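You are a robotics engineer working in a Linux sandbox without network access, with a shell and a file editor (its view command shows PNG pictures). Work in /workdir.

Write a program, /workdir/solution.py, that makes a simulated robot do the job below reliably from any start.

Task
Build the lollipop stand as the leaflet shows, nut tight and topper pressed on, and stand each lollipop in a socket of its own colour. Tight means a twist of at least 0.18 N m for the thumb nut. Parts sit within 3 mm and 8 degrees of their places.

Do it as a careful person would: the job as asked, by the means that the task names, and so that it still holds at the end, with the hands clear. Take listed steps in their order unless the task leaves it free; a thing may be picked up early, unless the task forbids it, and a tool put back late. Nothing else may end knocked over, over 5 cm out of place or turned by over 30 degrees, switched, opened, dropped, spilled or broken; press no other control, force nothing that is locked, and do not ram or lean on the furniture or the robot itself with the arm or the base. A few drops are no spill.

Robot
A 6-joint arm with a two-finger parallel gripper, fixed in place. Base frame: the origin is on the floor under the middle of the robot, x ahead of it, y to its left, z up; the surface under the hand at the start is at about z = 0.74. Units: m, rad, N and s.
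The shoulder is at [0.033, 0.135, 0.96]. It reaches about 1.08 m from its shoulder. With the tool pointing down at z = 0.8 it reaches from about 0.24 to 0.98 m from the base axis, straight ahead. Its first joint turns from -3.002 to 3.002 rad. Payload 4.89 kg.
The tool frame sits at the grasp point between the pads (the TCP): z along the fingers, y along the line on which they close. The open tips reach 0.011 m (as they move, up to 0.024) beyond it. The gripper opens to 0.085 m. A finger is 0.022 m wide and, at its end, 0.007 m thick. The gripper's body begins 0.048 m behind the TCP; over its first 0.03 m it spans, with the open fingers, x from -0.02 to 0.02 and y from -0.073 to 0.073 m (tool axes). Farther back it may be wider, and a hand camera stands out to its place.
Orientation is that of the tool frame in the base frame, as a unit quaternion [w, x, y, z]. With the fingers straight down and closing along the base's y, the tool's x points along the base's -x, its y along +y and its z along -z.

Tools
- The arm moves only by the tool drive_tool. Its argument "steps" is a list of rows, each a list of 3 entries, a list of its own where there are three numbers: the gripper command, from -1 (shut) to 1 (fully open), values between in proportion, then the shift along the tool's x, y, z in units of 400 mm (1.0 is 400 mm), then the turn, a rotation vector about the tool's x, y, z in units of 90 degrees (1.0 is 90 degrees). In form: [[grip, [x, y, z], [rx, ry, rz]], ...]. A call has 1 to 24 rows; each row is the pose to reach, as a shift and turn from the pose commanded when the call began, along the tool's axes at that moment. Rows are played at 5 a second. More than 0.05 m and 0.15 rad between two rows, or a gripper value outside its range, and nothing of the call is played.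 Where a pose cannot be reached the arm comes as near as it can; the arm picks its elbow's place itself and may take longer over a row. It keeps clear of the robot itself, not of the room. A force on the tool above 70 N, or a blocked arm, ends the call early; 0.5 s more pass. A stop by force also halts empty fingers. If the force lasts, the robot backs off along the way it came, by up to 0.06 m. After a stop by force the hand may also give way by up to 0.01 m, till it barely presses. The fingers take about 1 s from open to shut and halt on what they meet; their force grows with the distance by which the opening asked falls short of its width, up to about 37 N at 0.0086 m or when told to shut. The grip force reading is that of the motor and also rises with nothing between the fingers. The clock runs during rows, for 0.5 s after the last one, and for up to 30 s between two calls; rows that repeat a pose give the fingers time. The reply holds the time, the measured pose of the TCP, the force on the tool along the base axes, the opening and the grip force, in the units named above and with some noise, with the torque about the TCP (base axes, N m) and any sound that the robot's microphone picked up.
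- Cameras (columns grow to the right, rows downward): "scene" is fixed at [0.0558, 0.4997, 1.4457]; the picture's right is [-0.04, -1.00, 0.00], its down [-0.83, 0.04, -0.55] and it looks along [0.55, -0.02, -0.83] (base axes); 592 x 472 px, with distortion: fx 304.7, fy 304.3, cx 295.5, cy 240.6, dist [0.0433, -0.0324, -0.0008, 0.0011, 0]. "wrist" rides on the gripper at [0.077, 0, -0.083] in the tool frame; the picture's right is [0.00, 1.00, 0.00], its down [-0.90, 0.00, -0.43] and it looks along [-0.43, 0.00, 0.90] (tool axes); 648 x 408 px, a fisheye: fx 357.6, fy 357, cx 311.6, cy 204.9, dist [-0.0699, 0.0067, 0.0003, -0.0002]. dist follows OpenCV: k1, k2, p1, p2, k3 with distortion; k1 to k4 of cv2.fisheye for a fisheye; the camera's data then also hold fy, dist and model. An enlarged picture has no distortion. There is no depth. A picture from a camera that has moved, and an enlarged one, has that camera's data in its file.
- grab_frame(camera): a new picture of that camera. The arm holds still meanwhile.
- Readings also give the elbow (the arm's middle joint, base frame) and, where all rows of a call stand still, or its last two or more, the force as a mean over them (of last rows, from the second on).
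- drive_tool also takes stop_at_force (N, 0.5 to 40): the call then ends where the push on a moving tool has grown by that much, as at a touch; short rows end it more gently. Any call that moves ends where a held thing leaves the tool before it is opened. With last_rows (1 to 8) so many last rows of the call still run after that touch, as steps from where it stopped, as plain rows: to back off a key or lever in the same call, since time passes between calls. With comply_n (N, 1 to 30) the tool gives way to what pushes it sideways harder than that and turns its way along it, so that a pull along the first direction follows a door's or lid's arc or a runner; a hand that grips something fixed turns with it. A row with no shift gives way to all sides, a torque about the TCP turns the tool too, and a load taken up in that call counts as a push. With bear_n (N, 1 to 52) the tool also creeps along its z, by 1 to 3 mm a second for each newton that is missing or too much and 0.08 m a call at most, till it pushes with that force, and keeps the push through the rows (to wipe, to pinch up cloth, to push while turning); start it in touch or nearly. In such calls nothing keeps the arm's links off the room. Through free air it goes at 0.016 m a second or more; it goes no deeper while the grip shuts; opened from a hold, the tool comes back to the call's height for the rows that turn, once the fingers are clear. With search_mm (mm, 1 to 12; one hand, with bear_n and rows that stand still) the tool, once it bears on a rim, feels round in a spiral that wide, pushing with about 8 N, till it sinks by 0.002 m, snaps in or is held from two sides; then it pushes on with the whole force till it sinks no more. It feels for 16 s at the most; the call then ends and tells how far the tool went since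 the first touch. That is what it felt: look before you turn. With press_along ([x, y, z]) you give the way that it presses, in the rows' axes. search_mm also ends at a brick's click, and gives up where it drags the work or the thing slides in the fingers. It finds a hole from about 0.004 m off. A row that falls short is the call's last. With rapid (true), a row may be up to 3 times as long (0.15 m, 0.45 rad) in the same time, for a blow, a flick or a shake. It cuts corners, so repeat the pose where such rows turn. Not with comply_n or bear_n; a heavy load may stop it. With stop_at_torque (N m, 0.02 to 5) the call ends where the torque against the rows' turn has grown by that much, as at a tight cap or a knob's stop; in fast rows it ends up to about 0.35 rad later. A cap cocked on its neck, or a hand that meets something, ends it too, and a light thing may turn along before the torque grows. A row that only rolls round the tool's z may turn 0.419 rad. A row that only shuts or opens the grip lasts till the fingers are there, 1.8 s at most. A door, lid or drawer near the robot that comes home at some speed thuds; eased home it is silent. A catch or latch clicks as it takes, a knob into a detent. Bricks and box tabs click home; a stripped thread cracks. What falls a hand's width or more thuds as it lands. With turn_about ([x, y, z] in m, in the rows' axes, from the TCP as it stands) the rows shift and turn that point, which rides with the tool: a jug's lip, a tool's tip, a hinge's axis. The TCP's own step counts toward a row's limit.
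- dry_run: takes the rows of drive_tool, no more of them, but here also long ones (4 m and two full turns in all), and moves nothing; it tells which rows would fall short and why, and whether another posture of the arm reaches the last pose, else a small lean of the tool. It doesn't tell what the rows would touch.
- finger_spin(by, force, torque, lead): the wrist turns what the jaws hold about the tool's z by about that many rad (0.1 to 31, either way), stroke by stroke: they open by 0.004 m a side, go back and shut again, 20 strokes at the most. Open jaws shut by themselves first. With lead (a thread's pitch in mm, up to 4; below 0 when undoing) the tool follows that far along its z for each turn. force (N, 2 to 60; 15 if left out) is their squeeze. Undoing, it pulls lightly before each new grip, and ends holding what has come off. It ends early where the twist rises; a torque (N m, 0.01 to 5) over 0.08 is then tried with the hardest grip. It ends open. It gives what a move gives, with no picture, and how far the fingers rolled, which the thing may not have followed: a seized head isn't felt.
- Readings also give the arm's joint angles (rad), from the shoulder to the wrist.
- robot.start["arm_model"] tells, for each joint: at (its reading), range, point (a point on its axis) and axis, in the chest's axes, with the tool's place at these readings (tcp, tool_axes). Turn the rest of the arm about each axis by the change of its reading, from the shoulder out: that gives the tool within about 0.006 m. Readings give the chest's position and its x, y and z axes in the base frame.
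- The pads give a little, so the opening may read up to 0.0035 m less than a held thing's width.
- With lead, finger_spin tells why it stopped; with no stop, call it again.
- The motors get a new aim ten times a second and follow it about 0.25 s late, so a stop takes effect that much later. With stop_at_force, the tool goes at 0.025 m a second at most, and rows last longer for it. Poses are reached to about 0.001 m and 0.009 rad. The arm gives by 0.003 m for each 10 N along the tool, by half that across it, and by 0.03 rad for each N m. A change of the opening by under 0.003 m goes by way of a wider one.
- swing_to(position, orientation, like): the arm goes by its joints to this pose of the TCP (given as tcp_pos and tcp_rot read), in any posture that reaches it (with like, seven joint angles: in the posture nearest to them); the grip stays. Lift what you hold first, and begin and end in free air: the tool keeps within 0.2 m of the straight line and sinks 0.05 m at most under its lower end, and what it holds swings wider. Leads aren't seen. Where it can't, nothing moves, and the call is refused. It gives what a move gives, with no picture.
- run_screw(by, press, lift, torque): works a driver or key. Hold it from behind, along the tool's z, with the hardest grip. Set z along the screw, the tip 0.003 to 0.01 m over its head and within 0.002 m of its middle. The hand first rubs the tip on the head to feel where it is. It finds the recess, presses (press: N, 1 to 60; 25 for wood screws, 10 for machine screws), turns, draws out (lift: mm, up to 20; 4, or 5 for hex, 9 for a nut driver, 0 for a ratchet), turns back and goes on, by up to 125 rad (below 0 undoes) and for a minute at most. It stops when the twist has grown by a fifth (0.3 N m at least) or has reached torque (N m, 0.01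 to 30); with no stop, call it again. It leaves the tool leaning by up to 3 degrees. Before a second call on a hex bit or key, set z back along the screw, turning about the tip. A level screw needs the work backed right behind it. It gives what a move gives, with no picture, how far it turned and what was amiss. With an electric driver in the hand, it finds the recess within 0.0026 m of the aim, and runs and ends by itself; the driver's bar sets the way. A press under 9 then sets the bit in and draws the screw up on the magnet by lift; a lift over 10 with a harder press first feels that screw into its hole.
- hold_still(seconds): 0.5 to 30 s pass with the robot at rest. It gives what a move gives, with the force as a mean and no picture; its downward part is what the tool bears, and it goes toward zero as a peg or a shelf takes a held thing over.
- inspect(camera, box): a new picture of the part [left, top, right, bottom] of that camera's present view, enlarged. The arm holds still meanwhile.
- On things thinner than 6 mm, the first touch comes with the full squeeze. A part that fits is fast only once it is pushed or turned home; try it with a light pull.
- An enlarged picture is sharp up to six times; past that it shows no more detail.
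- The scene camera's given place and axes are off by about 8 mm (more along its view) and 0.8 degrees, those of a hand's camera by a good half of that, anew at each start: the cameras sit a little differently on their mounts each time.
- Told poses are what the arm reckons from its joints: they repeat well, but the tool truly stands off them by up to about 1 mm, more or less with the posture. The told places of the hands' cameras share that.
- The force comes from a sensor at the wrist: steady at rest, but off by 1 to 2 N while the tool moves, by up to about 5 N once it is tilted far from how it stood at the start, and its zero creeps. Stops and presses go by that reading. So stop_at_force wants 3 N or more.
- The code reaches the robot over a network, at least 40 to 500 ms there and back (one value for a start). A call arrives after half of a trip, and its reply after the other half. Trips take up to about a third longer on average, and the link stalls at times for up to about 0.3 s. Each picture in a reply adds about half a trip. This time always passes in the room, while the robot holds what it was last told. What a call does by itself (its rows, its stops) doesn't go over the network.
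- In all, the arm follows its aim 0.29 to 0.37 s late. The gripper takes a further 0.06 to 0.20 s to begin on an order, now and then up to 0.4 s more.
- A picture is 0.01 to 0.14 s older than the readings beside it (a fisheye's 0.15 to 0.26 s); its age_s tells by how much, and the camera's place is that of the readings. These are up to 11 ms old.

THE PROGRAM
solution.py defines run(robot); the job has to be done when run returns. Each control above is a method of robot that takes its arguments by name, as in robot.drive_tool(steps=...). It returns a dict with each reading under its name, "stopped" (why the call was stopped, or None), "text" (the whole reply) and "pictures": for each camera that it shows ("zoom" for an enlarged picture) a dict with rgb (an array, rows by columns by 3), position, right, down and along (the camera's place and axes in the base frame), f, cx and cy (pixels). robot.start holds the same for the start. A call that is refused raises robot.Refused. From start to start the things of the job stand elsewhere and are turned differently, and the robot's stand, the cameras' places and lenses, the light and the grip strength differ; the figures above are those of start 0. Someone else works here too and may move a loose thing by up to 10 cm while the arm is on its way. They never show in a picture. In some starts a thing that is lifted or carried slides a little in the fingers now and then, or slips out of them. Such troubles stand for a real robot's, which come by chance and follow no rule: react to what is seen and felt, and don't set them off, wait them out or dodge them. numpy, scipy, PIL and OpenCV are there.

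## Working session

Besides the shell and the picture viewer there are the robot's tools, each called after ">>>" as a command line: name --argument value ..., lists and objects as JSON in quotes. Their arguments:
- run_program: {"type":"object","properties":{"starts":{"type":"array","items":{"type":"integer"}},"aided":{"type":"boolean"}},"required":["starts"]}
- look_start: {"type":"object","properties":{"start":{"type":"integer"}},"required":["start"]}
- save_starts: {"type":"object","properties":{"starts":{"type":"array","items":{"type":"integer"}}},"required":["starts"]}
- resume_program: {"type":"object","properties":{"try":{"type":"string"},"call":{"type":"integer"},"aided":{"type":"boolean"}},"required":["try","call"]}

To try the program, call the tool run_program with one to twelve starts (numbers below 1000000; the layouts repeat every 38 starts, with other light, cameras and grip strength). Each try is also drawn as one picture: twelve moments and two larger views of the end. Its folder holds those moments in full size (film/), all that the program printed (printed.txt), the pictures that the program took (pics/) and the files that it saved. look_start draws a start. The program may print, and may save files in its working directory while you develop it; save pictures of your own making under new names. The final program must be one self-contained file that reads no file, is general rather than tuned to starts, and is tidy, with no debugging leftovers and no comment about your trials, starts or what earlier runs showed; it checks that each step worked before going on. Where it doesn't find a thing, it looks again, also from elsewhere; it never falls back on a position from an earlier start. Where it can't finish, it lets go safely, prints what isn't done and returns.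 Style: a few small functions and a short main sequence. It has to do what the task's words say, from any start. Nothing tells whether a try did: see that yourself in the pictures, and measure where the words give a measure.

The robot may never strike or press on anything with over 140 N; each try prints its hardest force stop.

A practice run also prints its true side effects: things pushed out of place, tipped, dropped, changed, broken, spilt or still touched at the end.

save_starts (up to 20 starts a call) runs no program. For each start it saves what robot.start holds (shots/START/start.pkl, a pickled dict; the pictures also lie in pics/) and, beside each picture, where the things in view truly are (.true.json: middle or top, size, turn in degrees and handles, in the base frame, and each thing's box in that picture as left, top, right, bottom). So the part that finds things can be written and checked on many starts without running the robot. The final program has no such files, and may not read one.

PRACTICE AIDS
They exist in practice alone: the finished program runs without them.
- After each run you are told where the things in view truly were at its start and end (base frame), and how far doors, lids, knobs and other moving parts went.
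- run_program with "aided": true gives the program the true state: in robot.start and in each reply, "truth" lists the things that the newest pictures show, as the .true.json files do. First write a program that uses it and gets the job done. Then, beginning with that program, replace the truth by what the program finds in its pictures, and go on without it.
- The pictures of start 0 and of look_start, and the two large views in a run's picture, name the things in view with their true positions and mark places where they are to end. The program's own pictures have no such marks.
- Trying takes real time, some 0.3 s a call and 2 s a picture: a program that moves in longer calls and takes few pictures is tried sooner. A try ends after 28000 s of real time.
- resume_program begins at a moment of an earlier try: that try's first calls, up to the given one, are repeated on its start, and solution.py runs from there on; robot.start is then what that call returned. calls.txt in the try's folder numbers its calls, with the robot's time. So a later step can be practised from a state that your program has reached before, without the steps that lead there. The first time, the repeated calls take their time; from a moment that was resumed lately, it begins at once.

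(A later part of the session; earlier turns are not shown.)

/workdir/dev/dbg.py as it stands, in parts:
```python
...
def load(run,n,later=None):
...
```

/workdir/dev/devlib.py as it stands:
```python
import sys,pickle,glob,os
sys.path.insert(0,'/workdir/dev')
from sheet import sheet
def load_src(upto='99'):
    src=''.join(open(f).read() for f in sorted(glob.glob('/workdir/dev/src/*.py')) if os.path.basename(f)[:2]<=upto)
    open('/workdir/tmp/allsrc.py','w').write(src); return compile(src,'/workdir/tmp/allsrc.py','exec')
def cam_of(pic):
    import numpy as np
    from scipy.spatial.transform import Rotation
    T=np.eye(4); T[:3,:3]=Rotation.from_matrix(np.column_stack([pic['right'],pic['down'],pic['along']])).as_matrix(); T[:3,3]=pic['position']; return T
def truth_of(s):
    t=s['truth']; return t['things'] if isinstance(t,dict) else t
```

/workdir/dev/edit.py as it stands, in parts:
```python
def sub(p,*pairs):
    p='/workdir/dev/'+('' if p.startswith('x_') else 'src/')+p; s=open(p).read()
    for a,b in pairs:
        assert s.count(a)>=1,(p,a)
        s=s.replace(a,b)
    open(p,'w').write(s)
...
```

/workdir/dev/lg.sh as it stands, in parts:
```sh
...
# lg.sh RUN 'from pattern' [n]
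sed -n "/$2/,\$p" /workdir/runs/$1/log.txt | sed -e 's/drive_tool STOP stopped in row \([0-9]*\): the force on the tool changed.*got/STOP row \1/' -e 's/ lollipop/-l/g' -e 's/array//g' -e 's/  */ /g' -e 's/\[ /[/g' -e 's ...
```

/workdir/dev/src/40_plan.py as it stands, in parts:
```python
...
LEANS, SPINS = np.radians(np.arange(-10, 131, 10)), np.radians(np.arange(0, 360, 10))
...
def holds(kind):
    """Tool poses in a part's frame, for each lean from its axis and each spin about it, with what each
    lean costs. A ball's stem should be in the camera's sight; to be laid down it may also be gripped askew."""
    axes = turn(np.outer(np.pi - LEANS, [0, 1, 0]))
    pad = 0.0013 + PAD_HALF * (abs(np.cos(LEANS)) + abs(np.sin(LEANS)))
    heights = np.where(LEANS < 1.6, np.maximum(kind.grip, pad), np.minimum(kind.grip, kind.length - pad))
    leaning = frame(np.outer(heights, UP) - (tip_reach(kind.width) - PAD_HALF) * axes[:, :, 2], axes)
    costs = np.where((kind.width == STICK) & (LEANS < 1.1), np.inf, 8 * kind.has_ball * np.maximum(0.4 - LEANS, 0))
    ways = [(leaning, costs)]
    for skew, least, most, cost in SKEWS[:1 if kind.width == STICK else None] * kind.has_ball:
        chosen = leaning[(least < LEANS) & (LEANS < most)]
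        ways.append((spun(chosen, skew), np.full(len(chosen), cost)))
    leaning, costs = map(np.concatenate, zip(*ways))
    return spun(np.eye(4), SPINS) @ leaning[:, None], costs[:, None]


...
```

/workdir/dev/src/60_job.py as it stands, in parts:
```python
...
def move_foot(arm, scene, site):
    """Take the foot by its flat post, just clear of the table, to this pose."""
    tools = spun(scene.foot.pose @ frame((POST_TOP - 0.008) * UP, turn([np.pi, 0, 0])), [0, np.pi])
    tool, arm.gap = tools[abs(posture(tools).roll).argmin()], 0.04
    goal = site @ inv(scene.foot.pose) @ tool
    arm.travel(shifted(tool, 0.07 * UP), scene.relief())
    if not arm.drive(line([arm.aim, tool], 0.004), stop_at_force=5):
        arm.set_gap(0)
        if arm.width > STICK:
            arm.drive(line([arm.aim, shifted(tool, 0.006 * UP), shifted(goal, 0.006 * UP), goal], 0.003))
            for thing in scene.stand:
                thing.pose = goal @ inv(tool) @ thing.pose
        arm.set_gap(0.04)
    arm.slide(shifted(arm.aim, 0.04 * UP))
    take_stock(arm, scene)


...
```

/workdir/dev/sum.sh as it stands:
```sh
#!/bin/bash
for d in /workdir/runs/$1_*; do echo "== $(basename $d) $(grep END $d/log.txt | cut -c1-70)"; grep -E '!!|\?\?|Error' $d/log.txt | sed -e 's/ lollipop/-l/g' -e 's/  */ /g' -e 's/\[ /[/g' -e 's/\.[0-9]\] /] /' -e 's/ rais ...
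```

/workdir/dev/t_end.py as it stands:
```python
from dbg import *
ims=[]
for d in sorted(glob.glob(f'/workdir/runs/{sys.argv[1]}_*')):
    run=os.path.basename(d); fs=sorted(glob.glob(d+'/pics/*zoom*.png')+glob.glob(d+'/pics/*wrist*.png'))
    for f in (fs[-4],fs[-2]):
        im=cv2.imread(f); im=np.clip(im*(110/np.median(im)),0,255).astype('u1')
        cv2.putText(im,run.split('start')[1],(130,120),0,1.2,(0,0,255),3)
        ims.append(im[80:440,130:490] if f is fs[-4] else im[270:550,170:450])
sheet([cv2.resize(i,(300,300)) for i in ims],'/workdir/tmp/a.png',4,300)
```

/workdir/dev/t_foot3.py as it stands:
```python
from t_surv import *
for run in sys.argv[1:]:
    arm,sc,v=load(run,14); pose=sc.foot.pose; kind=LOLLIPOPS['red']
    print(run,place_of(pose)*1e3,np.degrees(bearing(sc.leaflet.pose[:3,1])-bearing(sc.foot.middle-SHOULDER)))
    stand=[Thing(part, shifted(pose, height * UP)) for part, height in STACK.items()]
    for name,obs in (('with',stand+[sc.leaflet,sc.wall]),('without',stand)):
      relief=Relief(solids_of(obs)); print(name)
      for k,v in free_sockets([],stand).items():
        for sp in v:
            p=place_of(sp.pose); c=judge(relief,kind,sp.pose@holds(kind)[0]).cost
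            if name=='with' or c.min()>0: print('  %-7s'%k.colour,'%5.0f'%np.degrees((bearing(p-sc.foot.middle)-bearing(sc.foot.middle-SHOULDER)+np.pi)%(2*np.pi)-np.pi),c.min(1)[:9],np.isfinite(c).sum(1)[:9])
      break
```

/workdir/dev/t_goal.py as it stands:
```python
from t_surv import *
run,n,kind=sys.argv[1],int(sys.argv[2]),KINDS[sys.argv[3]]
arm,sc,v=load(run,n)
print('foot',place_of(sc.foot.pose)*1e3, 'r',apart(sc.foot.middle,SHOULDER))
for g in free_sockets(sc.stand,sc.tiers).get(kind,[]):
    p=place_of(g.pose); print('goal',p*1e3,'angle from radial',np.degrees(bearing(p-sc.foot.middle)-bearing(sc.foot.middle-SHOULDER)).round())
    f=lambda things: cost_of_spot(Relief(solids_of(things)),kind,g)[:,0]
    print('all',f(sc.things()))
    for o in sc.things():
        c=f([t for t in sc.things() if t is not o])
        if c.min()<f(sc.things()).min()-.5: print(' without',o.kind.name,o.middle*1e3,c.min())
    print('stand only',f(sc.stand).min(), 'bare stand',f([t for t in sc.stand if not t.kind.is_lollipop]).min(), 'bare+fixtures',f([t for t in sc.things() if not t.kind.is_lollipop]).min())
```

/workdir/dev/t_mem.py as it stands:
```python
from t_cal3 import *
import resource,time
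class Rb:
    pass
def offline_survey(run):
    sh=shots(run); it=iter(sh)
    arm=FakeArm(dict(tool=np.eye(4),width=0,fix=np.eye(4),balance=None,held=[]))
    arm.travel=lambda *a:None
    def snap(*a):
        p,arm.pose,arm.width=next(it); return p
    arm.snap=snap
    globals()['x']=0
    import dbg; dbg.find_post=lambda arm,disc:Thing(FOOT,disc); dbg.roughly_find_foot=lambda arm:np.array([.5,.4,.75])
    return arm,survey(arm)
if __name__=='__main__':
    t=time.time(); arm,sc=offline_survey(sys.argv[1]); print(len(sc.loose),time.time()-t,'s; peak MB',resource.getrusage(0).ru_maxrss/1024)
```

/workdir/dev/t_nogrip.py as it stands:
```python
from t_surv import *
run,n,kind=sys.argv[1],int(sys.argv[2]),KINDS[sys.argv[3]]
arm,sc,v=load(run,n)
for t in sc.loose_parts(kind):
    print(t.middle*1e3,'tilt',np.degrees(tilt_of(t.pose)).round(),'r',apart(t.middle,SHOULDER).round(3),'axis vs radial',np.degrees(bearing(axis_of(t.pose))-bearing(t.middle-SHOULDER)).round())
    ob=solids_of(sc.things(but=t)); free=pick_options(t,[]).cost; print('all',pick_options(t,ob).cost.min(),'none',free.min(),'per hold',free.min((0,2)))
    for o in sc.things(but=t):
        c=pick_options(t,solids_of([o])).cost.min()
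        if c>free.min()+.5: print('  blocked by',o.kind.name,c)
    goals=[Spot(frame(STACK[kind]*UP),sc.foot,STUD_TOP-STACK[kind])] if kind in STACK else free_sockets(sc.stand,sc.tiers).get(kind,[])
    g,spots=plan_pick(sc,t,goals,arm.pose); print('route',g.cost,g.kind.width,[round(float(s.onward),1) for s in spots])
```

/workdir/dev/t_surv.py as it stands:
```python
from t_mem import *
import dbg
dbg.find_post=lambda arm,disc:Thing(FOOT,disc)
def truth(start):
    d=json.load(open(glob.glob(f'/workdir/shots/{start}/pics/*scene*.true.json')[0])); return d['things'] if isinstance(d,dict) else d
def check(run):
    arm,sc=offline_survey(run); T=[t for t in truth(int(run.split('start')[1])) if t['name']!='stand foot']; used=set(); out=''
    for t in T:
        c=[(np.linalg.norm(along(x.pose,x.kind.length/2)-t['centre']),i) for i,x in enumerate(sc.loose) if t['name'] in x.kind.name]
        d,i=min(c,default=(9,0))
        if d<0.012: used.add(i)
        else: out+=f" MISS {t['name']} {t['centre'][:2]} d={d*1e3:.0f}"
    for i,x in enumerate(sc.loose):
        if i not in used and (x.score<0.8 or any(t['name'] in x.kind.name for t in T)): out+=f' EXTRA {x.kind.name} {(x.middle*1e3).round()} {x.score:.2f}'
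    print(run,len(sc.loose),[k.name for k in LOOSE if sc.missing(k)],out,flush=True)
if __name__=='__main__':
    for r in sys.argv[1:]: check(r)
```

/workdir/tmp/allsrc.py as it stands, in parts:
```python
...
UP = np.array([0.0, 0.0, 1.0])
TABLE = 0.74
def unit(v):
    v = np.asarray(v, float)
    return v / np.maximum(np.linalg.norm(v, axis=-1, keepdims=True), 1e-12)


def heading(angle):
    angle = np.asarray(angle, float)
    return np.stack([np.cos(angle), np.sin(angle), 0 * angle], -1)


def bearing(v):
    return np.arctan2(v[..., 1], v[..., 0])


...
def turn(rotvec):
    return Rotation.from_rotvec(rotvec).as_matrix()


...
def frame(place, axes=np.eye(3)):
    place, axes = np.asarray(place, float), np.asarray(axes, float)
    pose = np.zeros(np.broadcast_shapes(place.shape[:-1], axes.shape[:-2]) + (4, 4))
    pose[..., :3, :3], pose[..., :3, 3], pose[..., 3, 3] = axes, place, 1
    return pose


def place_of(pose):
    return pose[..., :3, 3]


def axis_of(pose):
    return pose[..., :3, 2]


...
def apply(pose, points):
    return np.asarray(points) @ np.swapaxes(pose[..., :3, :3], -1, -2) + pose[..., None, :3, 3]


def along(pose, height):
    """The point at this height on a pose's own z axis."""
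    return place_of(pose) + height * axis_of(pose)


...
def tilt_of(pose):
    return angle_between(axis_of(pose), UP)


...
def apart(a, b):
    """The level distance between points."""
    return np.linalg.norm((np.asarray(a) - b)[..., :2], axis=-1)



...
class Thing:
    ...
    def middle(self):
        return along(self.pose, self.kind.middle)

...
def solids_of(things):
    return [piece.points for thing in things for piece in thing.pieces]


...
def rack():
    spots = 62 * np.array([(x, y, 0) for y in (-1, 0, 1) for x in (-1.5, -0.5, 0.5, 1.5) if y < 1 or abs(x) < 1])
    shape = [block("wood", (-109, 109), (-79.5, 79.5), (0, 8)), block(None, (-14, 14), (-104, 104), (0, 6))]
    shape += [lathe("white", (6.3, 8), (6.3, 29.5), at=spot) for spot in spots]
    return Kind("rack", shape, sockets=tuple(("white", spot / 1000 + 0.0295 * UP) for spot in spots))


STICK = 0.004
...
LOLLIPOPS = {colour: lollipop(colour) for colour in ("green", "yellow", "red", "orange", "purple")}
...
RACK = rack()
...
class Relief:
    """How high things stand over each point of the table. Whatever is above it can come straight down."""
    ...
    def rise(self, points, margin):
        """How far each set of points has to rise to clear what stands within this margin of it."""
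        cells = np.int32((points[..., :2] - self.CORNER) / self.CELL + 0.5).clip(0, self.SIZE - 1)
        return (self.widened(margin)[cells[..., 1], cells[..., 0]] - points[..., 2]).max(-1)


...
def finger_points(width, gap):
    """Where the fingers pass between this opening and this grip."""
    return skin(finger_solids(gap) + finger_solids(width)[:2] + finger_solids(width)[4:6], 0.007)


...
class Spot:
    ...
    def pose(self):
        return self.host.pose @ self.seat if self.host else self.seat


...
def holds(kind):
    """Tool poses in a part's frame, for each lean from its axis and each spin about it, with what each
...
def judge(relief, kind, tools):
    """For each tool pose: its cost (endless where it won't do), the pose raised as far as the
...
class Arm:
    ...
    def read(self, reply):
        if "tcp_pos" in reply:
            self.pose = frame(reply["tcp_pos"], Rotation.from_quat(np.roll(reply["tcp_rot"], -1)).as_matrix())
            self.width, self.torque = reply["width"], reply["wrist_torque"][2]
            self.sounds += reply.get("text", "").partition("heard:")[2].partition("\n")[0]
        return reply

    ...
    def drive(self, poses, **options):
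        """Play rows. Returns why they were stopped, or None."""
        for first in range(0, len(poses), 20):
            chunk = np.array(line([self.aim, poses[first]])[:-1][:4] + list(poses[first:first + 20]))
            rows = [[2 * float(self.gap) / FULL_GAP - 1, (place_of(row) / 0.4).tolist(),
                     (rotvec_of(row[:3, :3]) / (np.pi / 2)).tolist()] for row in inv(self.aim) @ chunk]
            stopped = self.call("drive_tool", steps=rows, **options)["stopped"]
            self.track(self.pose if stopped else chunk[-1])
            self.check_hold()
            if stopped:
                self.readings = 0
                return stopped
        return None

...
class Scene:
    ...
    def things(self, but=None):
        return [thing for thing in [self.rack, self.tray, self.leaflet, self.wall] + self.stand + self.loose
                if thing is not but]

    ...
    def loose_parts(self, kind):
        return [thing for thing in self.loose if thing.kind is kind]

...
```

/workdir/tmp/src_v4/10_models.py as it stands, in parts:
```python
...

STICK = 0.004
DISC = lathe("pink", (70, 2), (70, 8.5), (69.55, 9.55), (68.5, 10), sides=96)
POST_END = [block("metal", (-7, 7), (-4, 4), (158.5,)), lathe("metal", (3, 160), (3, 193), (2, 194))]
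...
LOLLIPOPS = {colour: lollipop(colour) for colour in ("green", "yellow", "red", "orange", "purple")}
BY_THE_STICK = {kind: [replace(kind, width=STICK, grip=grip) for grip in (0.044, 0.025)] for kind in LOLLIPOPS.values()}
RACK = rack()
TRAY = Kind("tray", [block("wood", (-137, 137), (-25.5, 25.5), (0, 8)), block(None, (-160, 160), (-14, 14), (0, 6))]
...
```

```bash
cd /workdir/dev; ./sum.sh 032 14; python3 t_end.py 032; for d in ../runs/032_*; do echo "$(basename $d): $(grep -B1 -A7 'lower on foot.*topper' $d/log.txt | grep -E 'STOP|drive_tool|left' | sed -e 's/drive_tool//' -e 's/  */ /g' -e 's/stopped in //' -e 's/^\[[^]]*\]//' -e 's/raised.*//' -e 's/w 0.*//' | tr '\n' ';' | cut -c1-200)"; done
```

```text
== 032_start23 [ 462 1213.9] END real 1659s cpu 88s pictures 110 MB 324
 twist True n=100 ... 18 13 16 06 24 35 41 47 0 0]
== 032_start24 [ 518 1357.6] END real 1819s cpu 117s pictures 129 MB 325
 twist True n=83 ... 23 25 25 24 26 28 37 52 -02 -04]
== 032_start25 [ 526 1234.0] END real 1661s cpu 114s pictures 133 MB 327
[39 102] ?? MISSED foot short 141.0 short sleeve
[122 284] ?? HOLD CHANGED small tier [0. 0.1 11.2] #36
[278 713] ?? HOLD CHANGED yellow-l [-1.1 8.6 -0.9] #58
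[345 853] ?? HOLD CHANGED red-l [7.2 0.2 -9.4] #78
[345 853] !! red-l does not go into its place
[406 985] !! green-l slipped out of the fingers
 twist True n=80 ... 27 25 24 28 3 28 3 49 -01 -01]
== 032_start26 [ 525 1101.5] END real 1635s cpu 107s pictures 125 MB 325
[39 98] ?? MISSED foot short 139.6 short sleeve
[57 139] ?? HOLD CHANGED red-l [14.3 -11.7 0.7] #20
[68 159] !! large tier is not where it was
 twist True n=115 ... 32 33 31 35 4 45 44 47 01 0]
== 032_start28 [ 579 1313.1] END real 1800s cpu 129s pictures 163 MB 325
[217 570] !! topper is not where it was
[359 864] !! TROUBLE there is no way to bring the red-l to its place
[373 893] !! TROUBLE there is no way to bring the red-l to its place
[387 922] !! TROUBLE there is no way to bring the red-l to its place
[387 922] !! TROUBLE there is no way to bring the red-l to its place
[526 1201] !! TROUBLE there is no way to bring the red-l to its place
[540 1231] !! TROUBLE there is no way to bring the red-l to its place
[554 1261] !! TROUBLE there is no way to bring the red-l to its place
[554 1261] !! TROUBLE there is no way to bring the red-l to its place
[578 1309] !! TROUBLE not every socket has its-l
 twist True n=80 ... 25 29 26 22 26 28 25 47 0 -01]
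== 032_start30 [ 590 1484.7] END real 2179s cpu 132s pictures 138 MB 325
[36 99] !! foot is not where it was
[76 204] !! topper is not where it was
[92 243] ?? MOVE FOOT by [60. 103.9 0. ]
[115 308] ?? foot off site by [1.5 0.3 -0.4]
 twist True n=131 ... 4 35 31 26 23 28 42 51 02 01]
== 032_start31 [ 524 1121.7] END real 1716s cpu 93s pictures 120 MB 324
[28 75] !! short sleeve is not where it was
[454 985] ?? HOLD CHANGED purple-l [3.7 0. -4.2] #97
 twist True n=136 ... 36 32 31 19 23 22 35 41 01 -02]
== 032_start32 [ 542 1121.8] END real 1572s cpu 115s pictures 130 MB 324
[471 996] ?? HOLD CHANGED purple-l [1.3 1.7 -4. ] #108
[505 1056] ?? HOLD CHANGED orange-l [-1. -1.8 4.2] #118
 twist True n=103 ... 18 09 09 11 18 36 44 5 02 0]
032_start23:  ['heard: snap'] F [0.9, -0.9, 3.2] z 0.9889 ; #46 left topper at goal;
032_start24:  ['heard: snap'] F [-0.8, 0.4, 2.8] z 0.9875 ; #46 left topper at goal;
032_start25:  STOP row 12 ['heard: snap'] F [-0.4, 0.0, -0.1] z 0.9893 ; #55 left topper at goal;
032_start26:  ['heard: snap'] F [1.3, 0.7, 2.8] z 0.9885 ; #58 left topper at goal;
032_start28:  ['heard: snap'] F [-0.5, 1.7, 2.9] z 0.9875 ; #52 left topper at goal;
032_start30:  ['heard: snap'] F [-2.7, -0.1, 2.0] z 0.986 ; #67 left topper at goal;
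032_start31:  ['heard: snap'] F [-1.1, 0.9, 4.3] z 0.9885 ; #53 left topper at goal;
032_start32:  ['heard: snap'] F [-0.2, 0.9, 5.2] z 0.9881 ; #46 left topper at goal;
```

View /workdir/tmp/a.png

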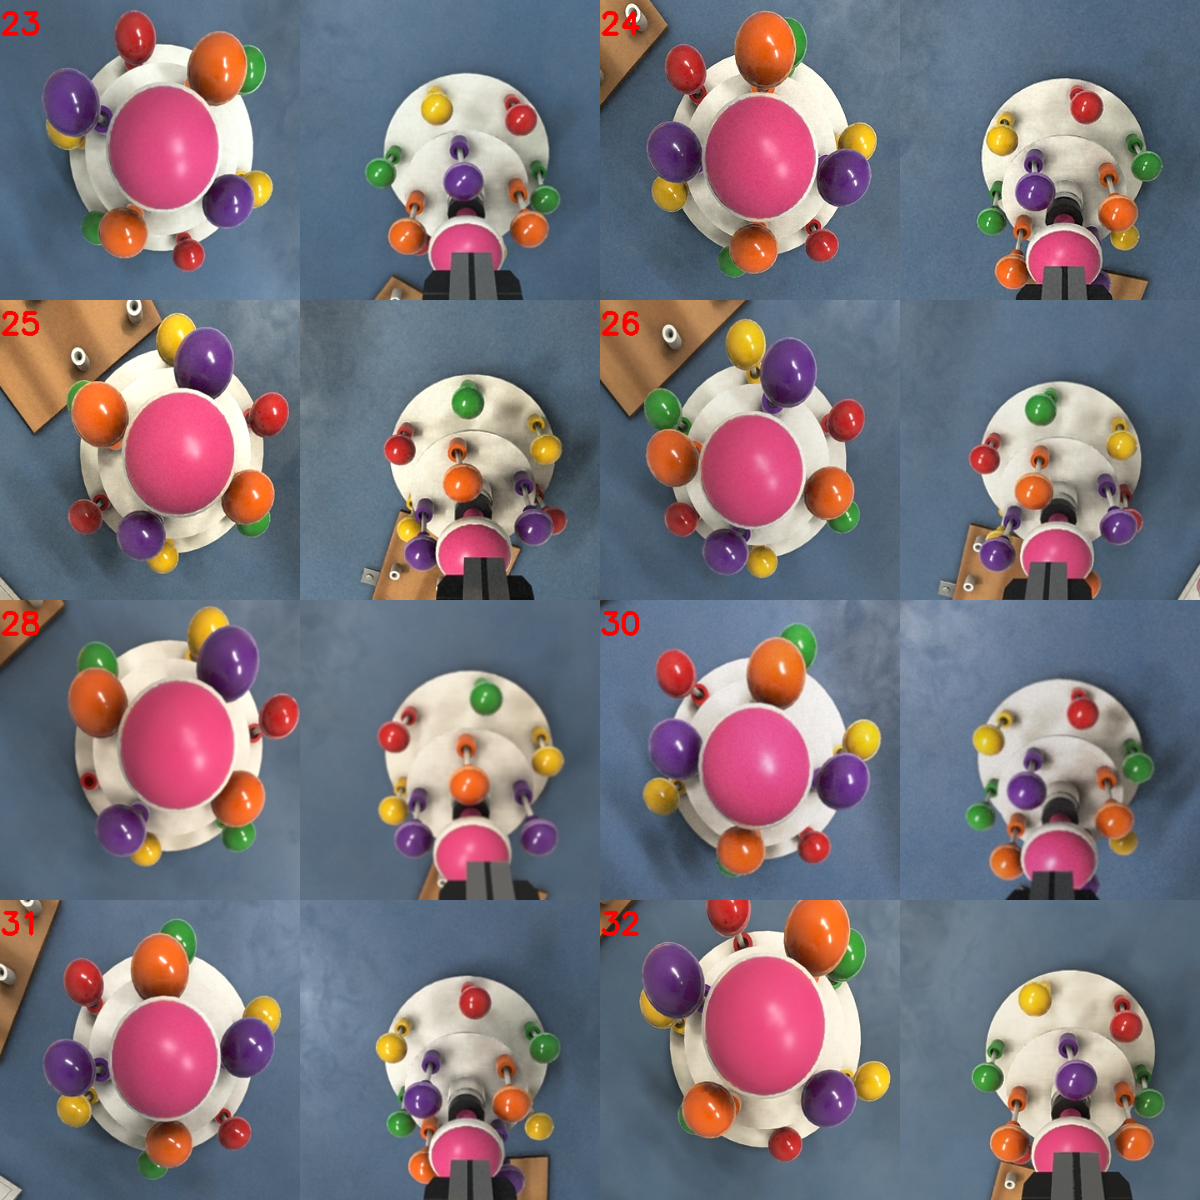

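```bash
cd /workdir/dev; n=$(grep -B12 -m1 'no way to bring' ../runs/032_start28/log.txt | grep -o '#[0-9]*' | tail -1 | tr -d '#'); echo $n; python3 t_goal.py 032_start28 $n "red lollipop"; python3 t_nogrip.py 032_start28 $n "red lollipop"; python3 t_foot3.py 032_start28 | head -8;  grep find_stand ../runs/032_start28/log.txt | head -3 | sed 's/array//g' | cut -c1-200
```

```text
86
foot [483.9 418.7 741. ] r 0.5958007075227992
goal [551.9 452.8 785.3] angle from radial -18.0
all [inf inf 1.1 1.2 1.6 2.  inf inf inf inf inf inf inf inf inf inf inf inf inf inf inf inf inf inf inf inf inf inf inf inf inf inf inf inf inf inf inf inf inf inf inf inf inf inf inf inf]
 without small tier [483.5 418.6 875.7] 0.13587487790890504
 without topper [483.6 418.5 978. ] 0.008236860971604
stand only 1.0523744484132795 bare stand 1.0523744484132795 bare+fixtures 1.0523744484132795
[695.  315.1 761.5] tilt 82.0 r 0.709 axis vs radial -106.0
all inf none 0.1669978435453829 per hold [inf inf inf inf 1.8 1.2 0.8 0.5 0.2 0.2 0.2 0.4 0.7 1.1 inf 2.2 2.2 2.2 2.3 2.6 3.  3.5 3.  2.5 2.3 2.1 2.3 2.4 2.9 3.3 inf 6.2 5.6 5.2 3.  2.6 2.4 2.2 2.4 2.5 3.  3.4 inf 6.3 5.7 5.4]
  blocked by rack inf
route inf 0.027 [0.0]
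032_start28 [484.8 419.7 740.6] 2.1466747855241817
with
  red       -14 [inf inf 1.1 1.2 inf inf inf inf inf] [0 0 2 1 0 0 0 0 0]
  red       166 [inf inf 0.1 0.3 1.3 1.7 2.3 inf inf] [0 0 3 3 3 2 2 0 0]
  yellow     46 [inf inf 0.3 0.5 1.5 1.9 2.5 inf inf] [0 0 3 3 3 3 3 0 0]
  yellow   -134 [inf inf 0.2 0.4 0.7 1.8 2.4 inf inf] [0 0 3 3 3 3 3 0 0]
  green     106 [inf inf 0.2 0.4 1.4 1.8 2.4 inf inf] [0 0 3 3 3 3 3 0 0]
  green     -74 [inf inf 0.3 0.5 1.5 1.9 2.5 inf inf] [0 0 3 3 3 3 3 0 0]
[ 215  563.0]   #42 find_stand [0.66, 0.95, 0.72] [(([0.5, 0.7, 0.1]), -4.5), (([0.6, 0.1, 0.5]), -4.4), (([ 0.6,  0.6, -0.2]), -6.3)]
[ 229  594.5]   #48 find_stand [0.86, 0.94, 0.75] [(([-0.1,  0.1,  0.1]), -0.1), (([-0. ,  0.1,  0.1]), -0.0), (([-0. ,  0.2,  0.1]), -0.1)]
[ 371  886.1]   #91 find_stand [0.69, 0.86, 0.76] [(([0.8, 1.2, 0.3]), 0.4), (([0.9, 0.9, 1.2]), 0.1), (([1. , 1.1, 0.5]), 1.1)]
```

```bash
cd /workdir/dev; grep -A4 'confirm red' ../runs/032_start28/log.txt | grep 'confirm red' | cut -c1-100 | tail -4; n=$(grep -B3 -m1 'no way to bring' ../runs/032_start28/log.txt | grep -o '#[0-9]* confirm' | tail -1 | grep -o '[0-9]*'); python3 dbg.py 032_start28 $n
```

```text
[ 387  922.9]   #98 confirm red lollipop s 0.98 moved [-0.6 -0.4  0. ] tilt 81
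[ 526 1201.7]   #141 confirm red lollipop s 0.97 moved [-0.9  0.1 -0.2] tilt 81
[ 540 1231.6]   #147 confirm red lollipop s 0.95 moved [-0.8  0.1 -0.1] tilt 81
[ 554 1261.3]   #153 confirm red lollipop s 0.94 moved [-0.7 -0.4  0. ] tilt 81
```

View /workdir/tmp/a.png

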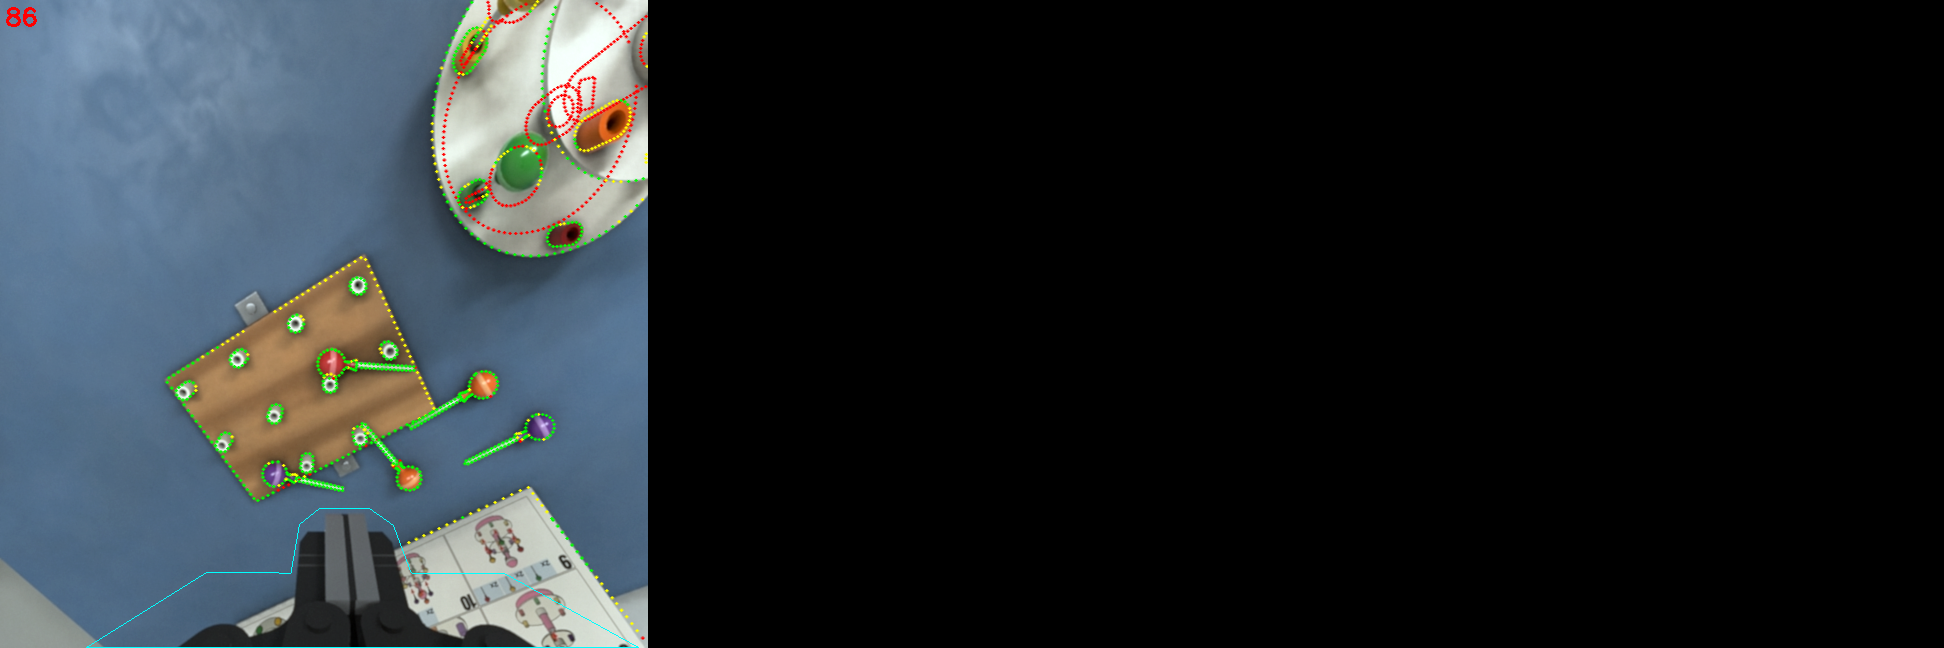

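```bash
cd /workdir/dev; cat > t_rackmc.py <<'E'
from t_surv import *
import dbg,time
arm,sc,v=load('032_start28',86); red=LOLLIPOPS['red']
ob=solids_of([sc.rack,sc.leaflet,sc.wall,sc.foot]); rel=Relief(ob)
def feas(kind,pose):
    g=judge(rel,kind,pose@holds(kind)[0]); return (g.cost+holds(kind)[1]).min()
G=(0.047,0.044,0.038,0.032,0.025,0.019,0.013)
sticks=[replace(red,width=STICK,grip=g) for g in G]
t=[t for t in sc.loose_parts(red)][0]
print([round(float(feas(k,t.pose)),1) for k in [red]+sticks])
rng=np.random.default_rng(1); socks=apply(sc.rack.pose,np.array([m for _,m in RACK.sockets])); rows=[]; t0=time.time()
while len(rows)<150 and time.time()-t0<400:
    mid=apply(sc.rack.pose,np.array([rng.uniform(-.125,.125),rng.uniform(-.095,.095),0]))[0]; yaw=rng.uniform(0,2*np.pi)
    tip=mid-0.08*heading(yaw); hz=[max(sc.floor.rise(np.array([[p[0],p[1],0]]),0),TABLE) for p in (mid,tip)]
    if hz[0]<TABLE+.004 and sc.floor.rise(np.array([[mid[0],mid[1],0]]),0.012)>TABLE+.004: continue
    mid[2]=hz[0]+.0132; tip[2]=hz[1]+.002
    z=unit(mid-tip); x=unit(-UP-(-UP@z)*z); pose=frame(mid-0.081*z,np.column_stack([x,np.cross(z,x),z]))
    pts=along(pose,np.linspace(0,.07,30)[:,None])
    if apart(socks,mid).min()<0.0195 or min(apart(socks,p).min() for p in pts)<0.0085: continue
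    b=feas(red,pose)
    rows.append([b]+([feas(k,pose) for k in sticks] if b==np.inf else [0]*len(G))); 
    if b==np.inf and min(rows[-1])==np.inf: print('none',(apply(inv(sc.rack.pose),np.array([mid,tip]))*1e3).round().tolist())
R=np.isfinite(np.array(rows)); print(len(R),'ball',R[:,0].mean(),'now',R[:,[0,2,5]].any(1).mean(),'all',R.any(1).mean(),'4',R[:,[0,1,3,5,7]].any(1).mean())
E
python3 t_rackmc.py
```

```text
[inf, inf, inf, inf, inf, inf, inf, inf]
150 ball 0.9733333333333334 now 1.0 all 1.0 4 1.0
```

```bash
cd /workdir/dev; cat > t_x.py <<'E'
from t_surv import *
for n in (86,98,153):
    arm,sc,v=load('032_start28',n); red=LOLLIPOPS['red']; t=sc.loose_parts(red)[0]
    socks=apply(sc.rack.pose,np.array([m for _,m in RACK.sockets])); f=frame(place_of(t.pose),turn(bearing(axis_of(t.pose))*UP))
    L=apply(inv(f),socks)*1e3; print(L[(abs(L[:,1])<45)&(L[:,0]>-30)&(L[:,0]<130)].round(1).tolist(), place_of(t.pose)[2], t.middle[2])
rel=Relief(solids_of(sc.things(but=t)))
for g in (0.047,0.044,0.04,0.036):
    k=replace(red,width=STICK,grip=g); tools=t.pose@holds(k)[0]
    tilt=np.pi-tilt_of(tools); ok=(tilt<0.6)&(abs(tools[...,2,1])<.38)&np.isfinite(holds(k)[1])
    for extra,m in ((0.007,.002),(0.005,.002),(0.005,0.0)):
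        r=rel.rise(apply(tools[ok],finger_points(STICK,STICK+extra)),m); print(g,extra,m,np.sort(r)[:4]*1e3)
E
python3 t_x.py
```

```text
[[114.9, -32.4, 19.6], [28.8, -16.3, 19.6], [79.9, 18.8, 19.6]] 0.7502393350939149 0.7615268976211548
[[115.1, -32.5, 20.4], [28.8, -17.1, 20.4], [79.7, 18.4, 20.4]] 0.7494222854018989 0.7615268976211548
[[115.1, -32.6, 20.8], [28.8, -17.4, 20.8], [79.6, 18.2, 20.8]] 0.7489915322604024 0.7615268976211548
0.047 0.007 0.002 [17.5 17.5 18.7 18.7]
0.047 0.005 0.002 [17.9 17.9 18.7 18.7]
0.047 0.005 0.0 [13.4 13.4 13.7 13.7]
0.044 0.007 0.002 [20.2 20.2 21.5 21.5]
0.044 0.005 0.002 [20.  20.  21.7 21.7]
0.044 0.005 0.0 [19.1 19.1 19.6 19.6]
0.04 0.007 0.002 [21.8 21.8 23.1 23.1]
0.04 0.005 0.002 [22.1 22.1 23.  23. ]
0.04 0.005 0.0 [21.2 21.2 22.2 22.2]
0.036 0.007 0.002 [23.7 23.7 23.8 23.8]
0.036 0.005 0.002 [23.5 23.5 23.6 23.6]
0.036 0.005 0.0 [22.7 22.7 22.9 22.9]
```

```bash
cd /workdir/dev; python3 - <<'E'
from edit import *
sub('10_models.py',('''BY_THE_STICK = {kind: [replace(kind, width=STICK, grip=grip) for grip in (0.044, 0.025)] for kind in LOLLIPOPS.values()}
''','''STICK_GRIPS = ((0.004, 0.044), (0.004, 0.025), (0.0066, 0.054))  # width and height; the last is at the wrapper's neck
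BY_THE_STICK = {kind: [replace(kind, width=width, grip=grip) for width, grip in STICK_GRIPS]
                for kind in LOLLIPOPS.values()}
'''),('STICK = 0.004\n',''))
sub('40_plan.py',('''    costs = np.where((kind.width == STICK) & (LEANS < 1.1), np.inf,''','''    by_stick = kind.width < kind.radius
    costs = np.where(by_stick & (LEANS < 1.1), np.inf,'''),('SKEWS[:1 if kind.width == STICK else None]','SKEWS[:1 if by_stick else None]'))
sub('60_job.py',('if arm.width > STICK:','if arm.width > 0.004:'))
E
grep -n "width < kind.radius\|STICK" src/*.py | cut -c1-140; python3 - <<'E'
import re
s=open('/workdir/dev/t_rackmc.py').read()
s=s.replace("G=(0.047,0.044,0.038,0.032,0.025,0.019,0.013)\nsticks=[replace(red,width=STICK,grip=g) for g in G]","G=STICK_GRIPS+((.004,.013),(.004,.035))\nsticks=[replace(red,width=w,grip=g) for w,g in G]")
s=s.replace("    tip=mid-0.08","    mid=socks[rng.integers(10)]+0.0196*heading(rng.uniform(0,7))\n    tip=mid-0.08").replace("len(rows)<150","len(rows)<600")
s=s[:s.index("R=np.isfinite")]+"R=np.isfinite(np.array(rows)); print(len(R),'ball',R[:,0].mean(),'two',R[:,:3].any(1).mean(),'three',R[:,:4].any(1).mean(),'all',R.any(1).mean())\n"
open('/workdir/dev/t_rackmc.py','w').write(s)
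E
python3 t_rackmc.py | tail -12
```

```text
src/10_models.py:123:STICK_GRIPS = ((0.004, 0.044), (0.004, 0.025), (0.0066, 0.054))  # width and height; the last is at the wrapper's neck
src/10_models.py:124:BY_THE_STICK = {kind: [replace(kind, width=width, grip=grip) for width, grip in STICK_GRIPS]
src/40_plan.py:141:    by_stick = kind.width < kind.radius
src/40_plan.py:227:    for kind in BY_THE_STICK.get(thing.kind, []) if plans[0][0].cost > 30 else []:
[inf, inf, inf, 1.9, inf, inf]
none [[-20.0, 46.0, 21.0], [-74.0, -13.0, 10.0]]
none [[17.0, 14.0, 21.0], [73.0, 71.0, 10.0]]
none [[18.0, 15.0, 21.0], [64.0, 80.0, 2.0]]
none [[-21.0, 17.0, 21.0], [-76.0, 74.0, 10.0]]
none [[-78.0, -49.0, 21.0], [-24.0, -108.0, 2.0]]
none [[24.0, 18.0, 21.0], [-36.0, -34.0, 10.0]]
none [[-77.0, 12.0, 21.0], [-23.0, -47.0, 10.0]]
none [[41.0, -45.0, 21.0], [95.0, -104.0, 2.0]]
none [[15.0, -12.0, 21.0], [-44.0, 41.0, 10.0]]
none [[85.0, -44.0, 21.0], [27.0, -99.0, 2.0]]
600 ball 0.7933333333333333 two 0.95 three 0.9833333333333333 all 0.9833333333333333
```

```bash
cd /workdir/dev; sed -i 's/by_stick = kind.width < kind.radius/by_stick = kind.width < 0.01/' src/40_plan.py; python3 t_nogrip.py 032_start28 86 "red lollipop" | tail -1; ./build.sh dev/x_debug.py
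```

```text
route 32.66871608270287 0.0066 [inf, inf, inf, inf, inf, inf, inf, inf, inf, inf, 7.2, 7.1, 7.2, 7.2, 7.1, 7.2, 7.2, 7.1, 7.2]
2060 solution.py
```

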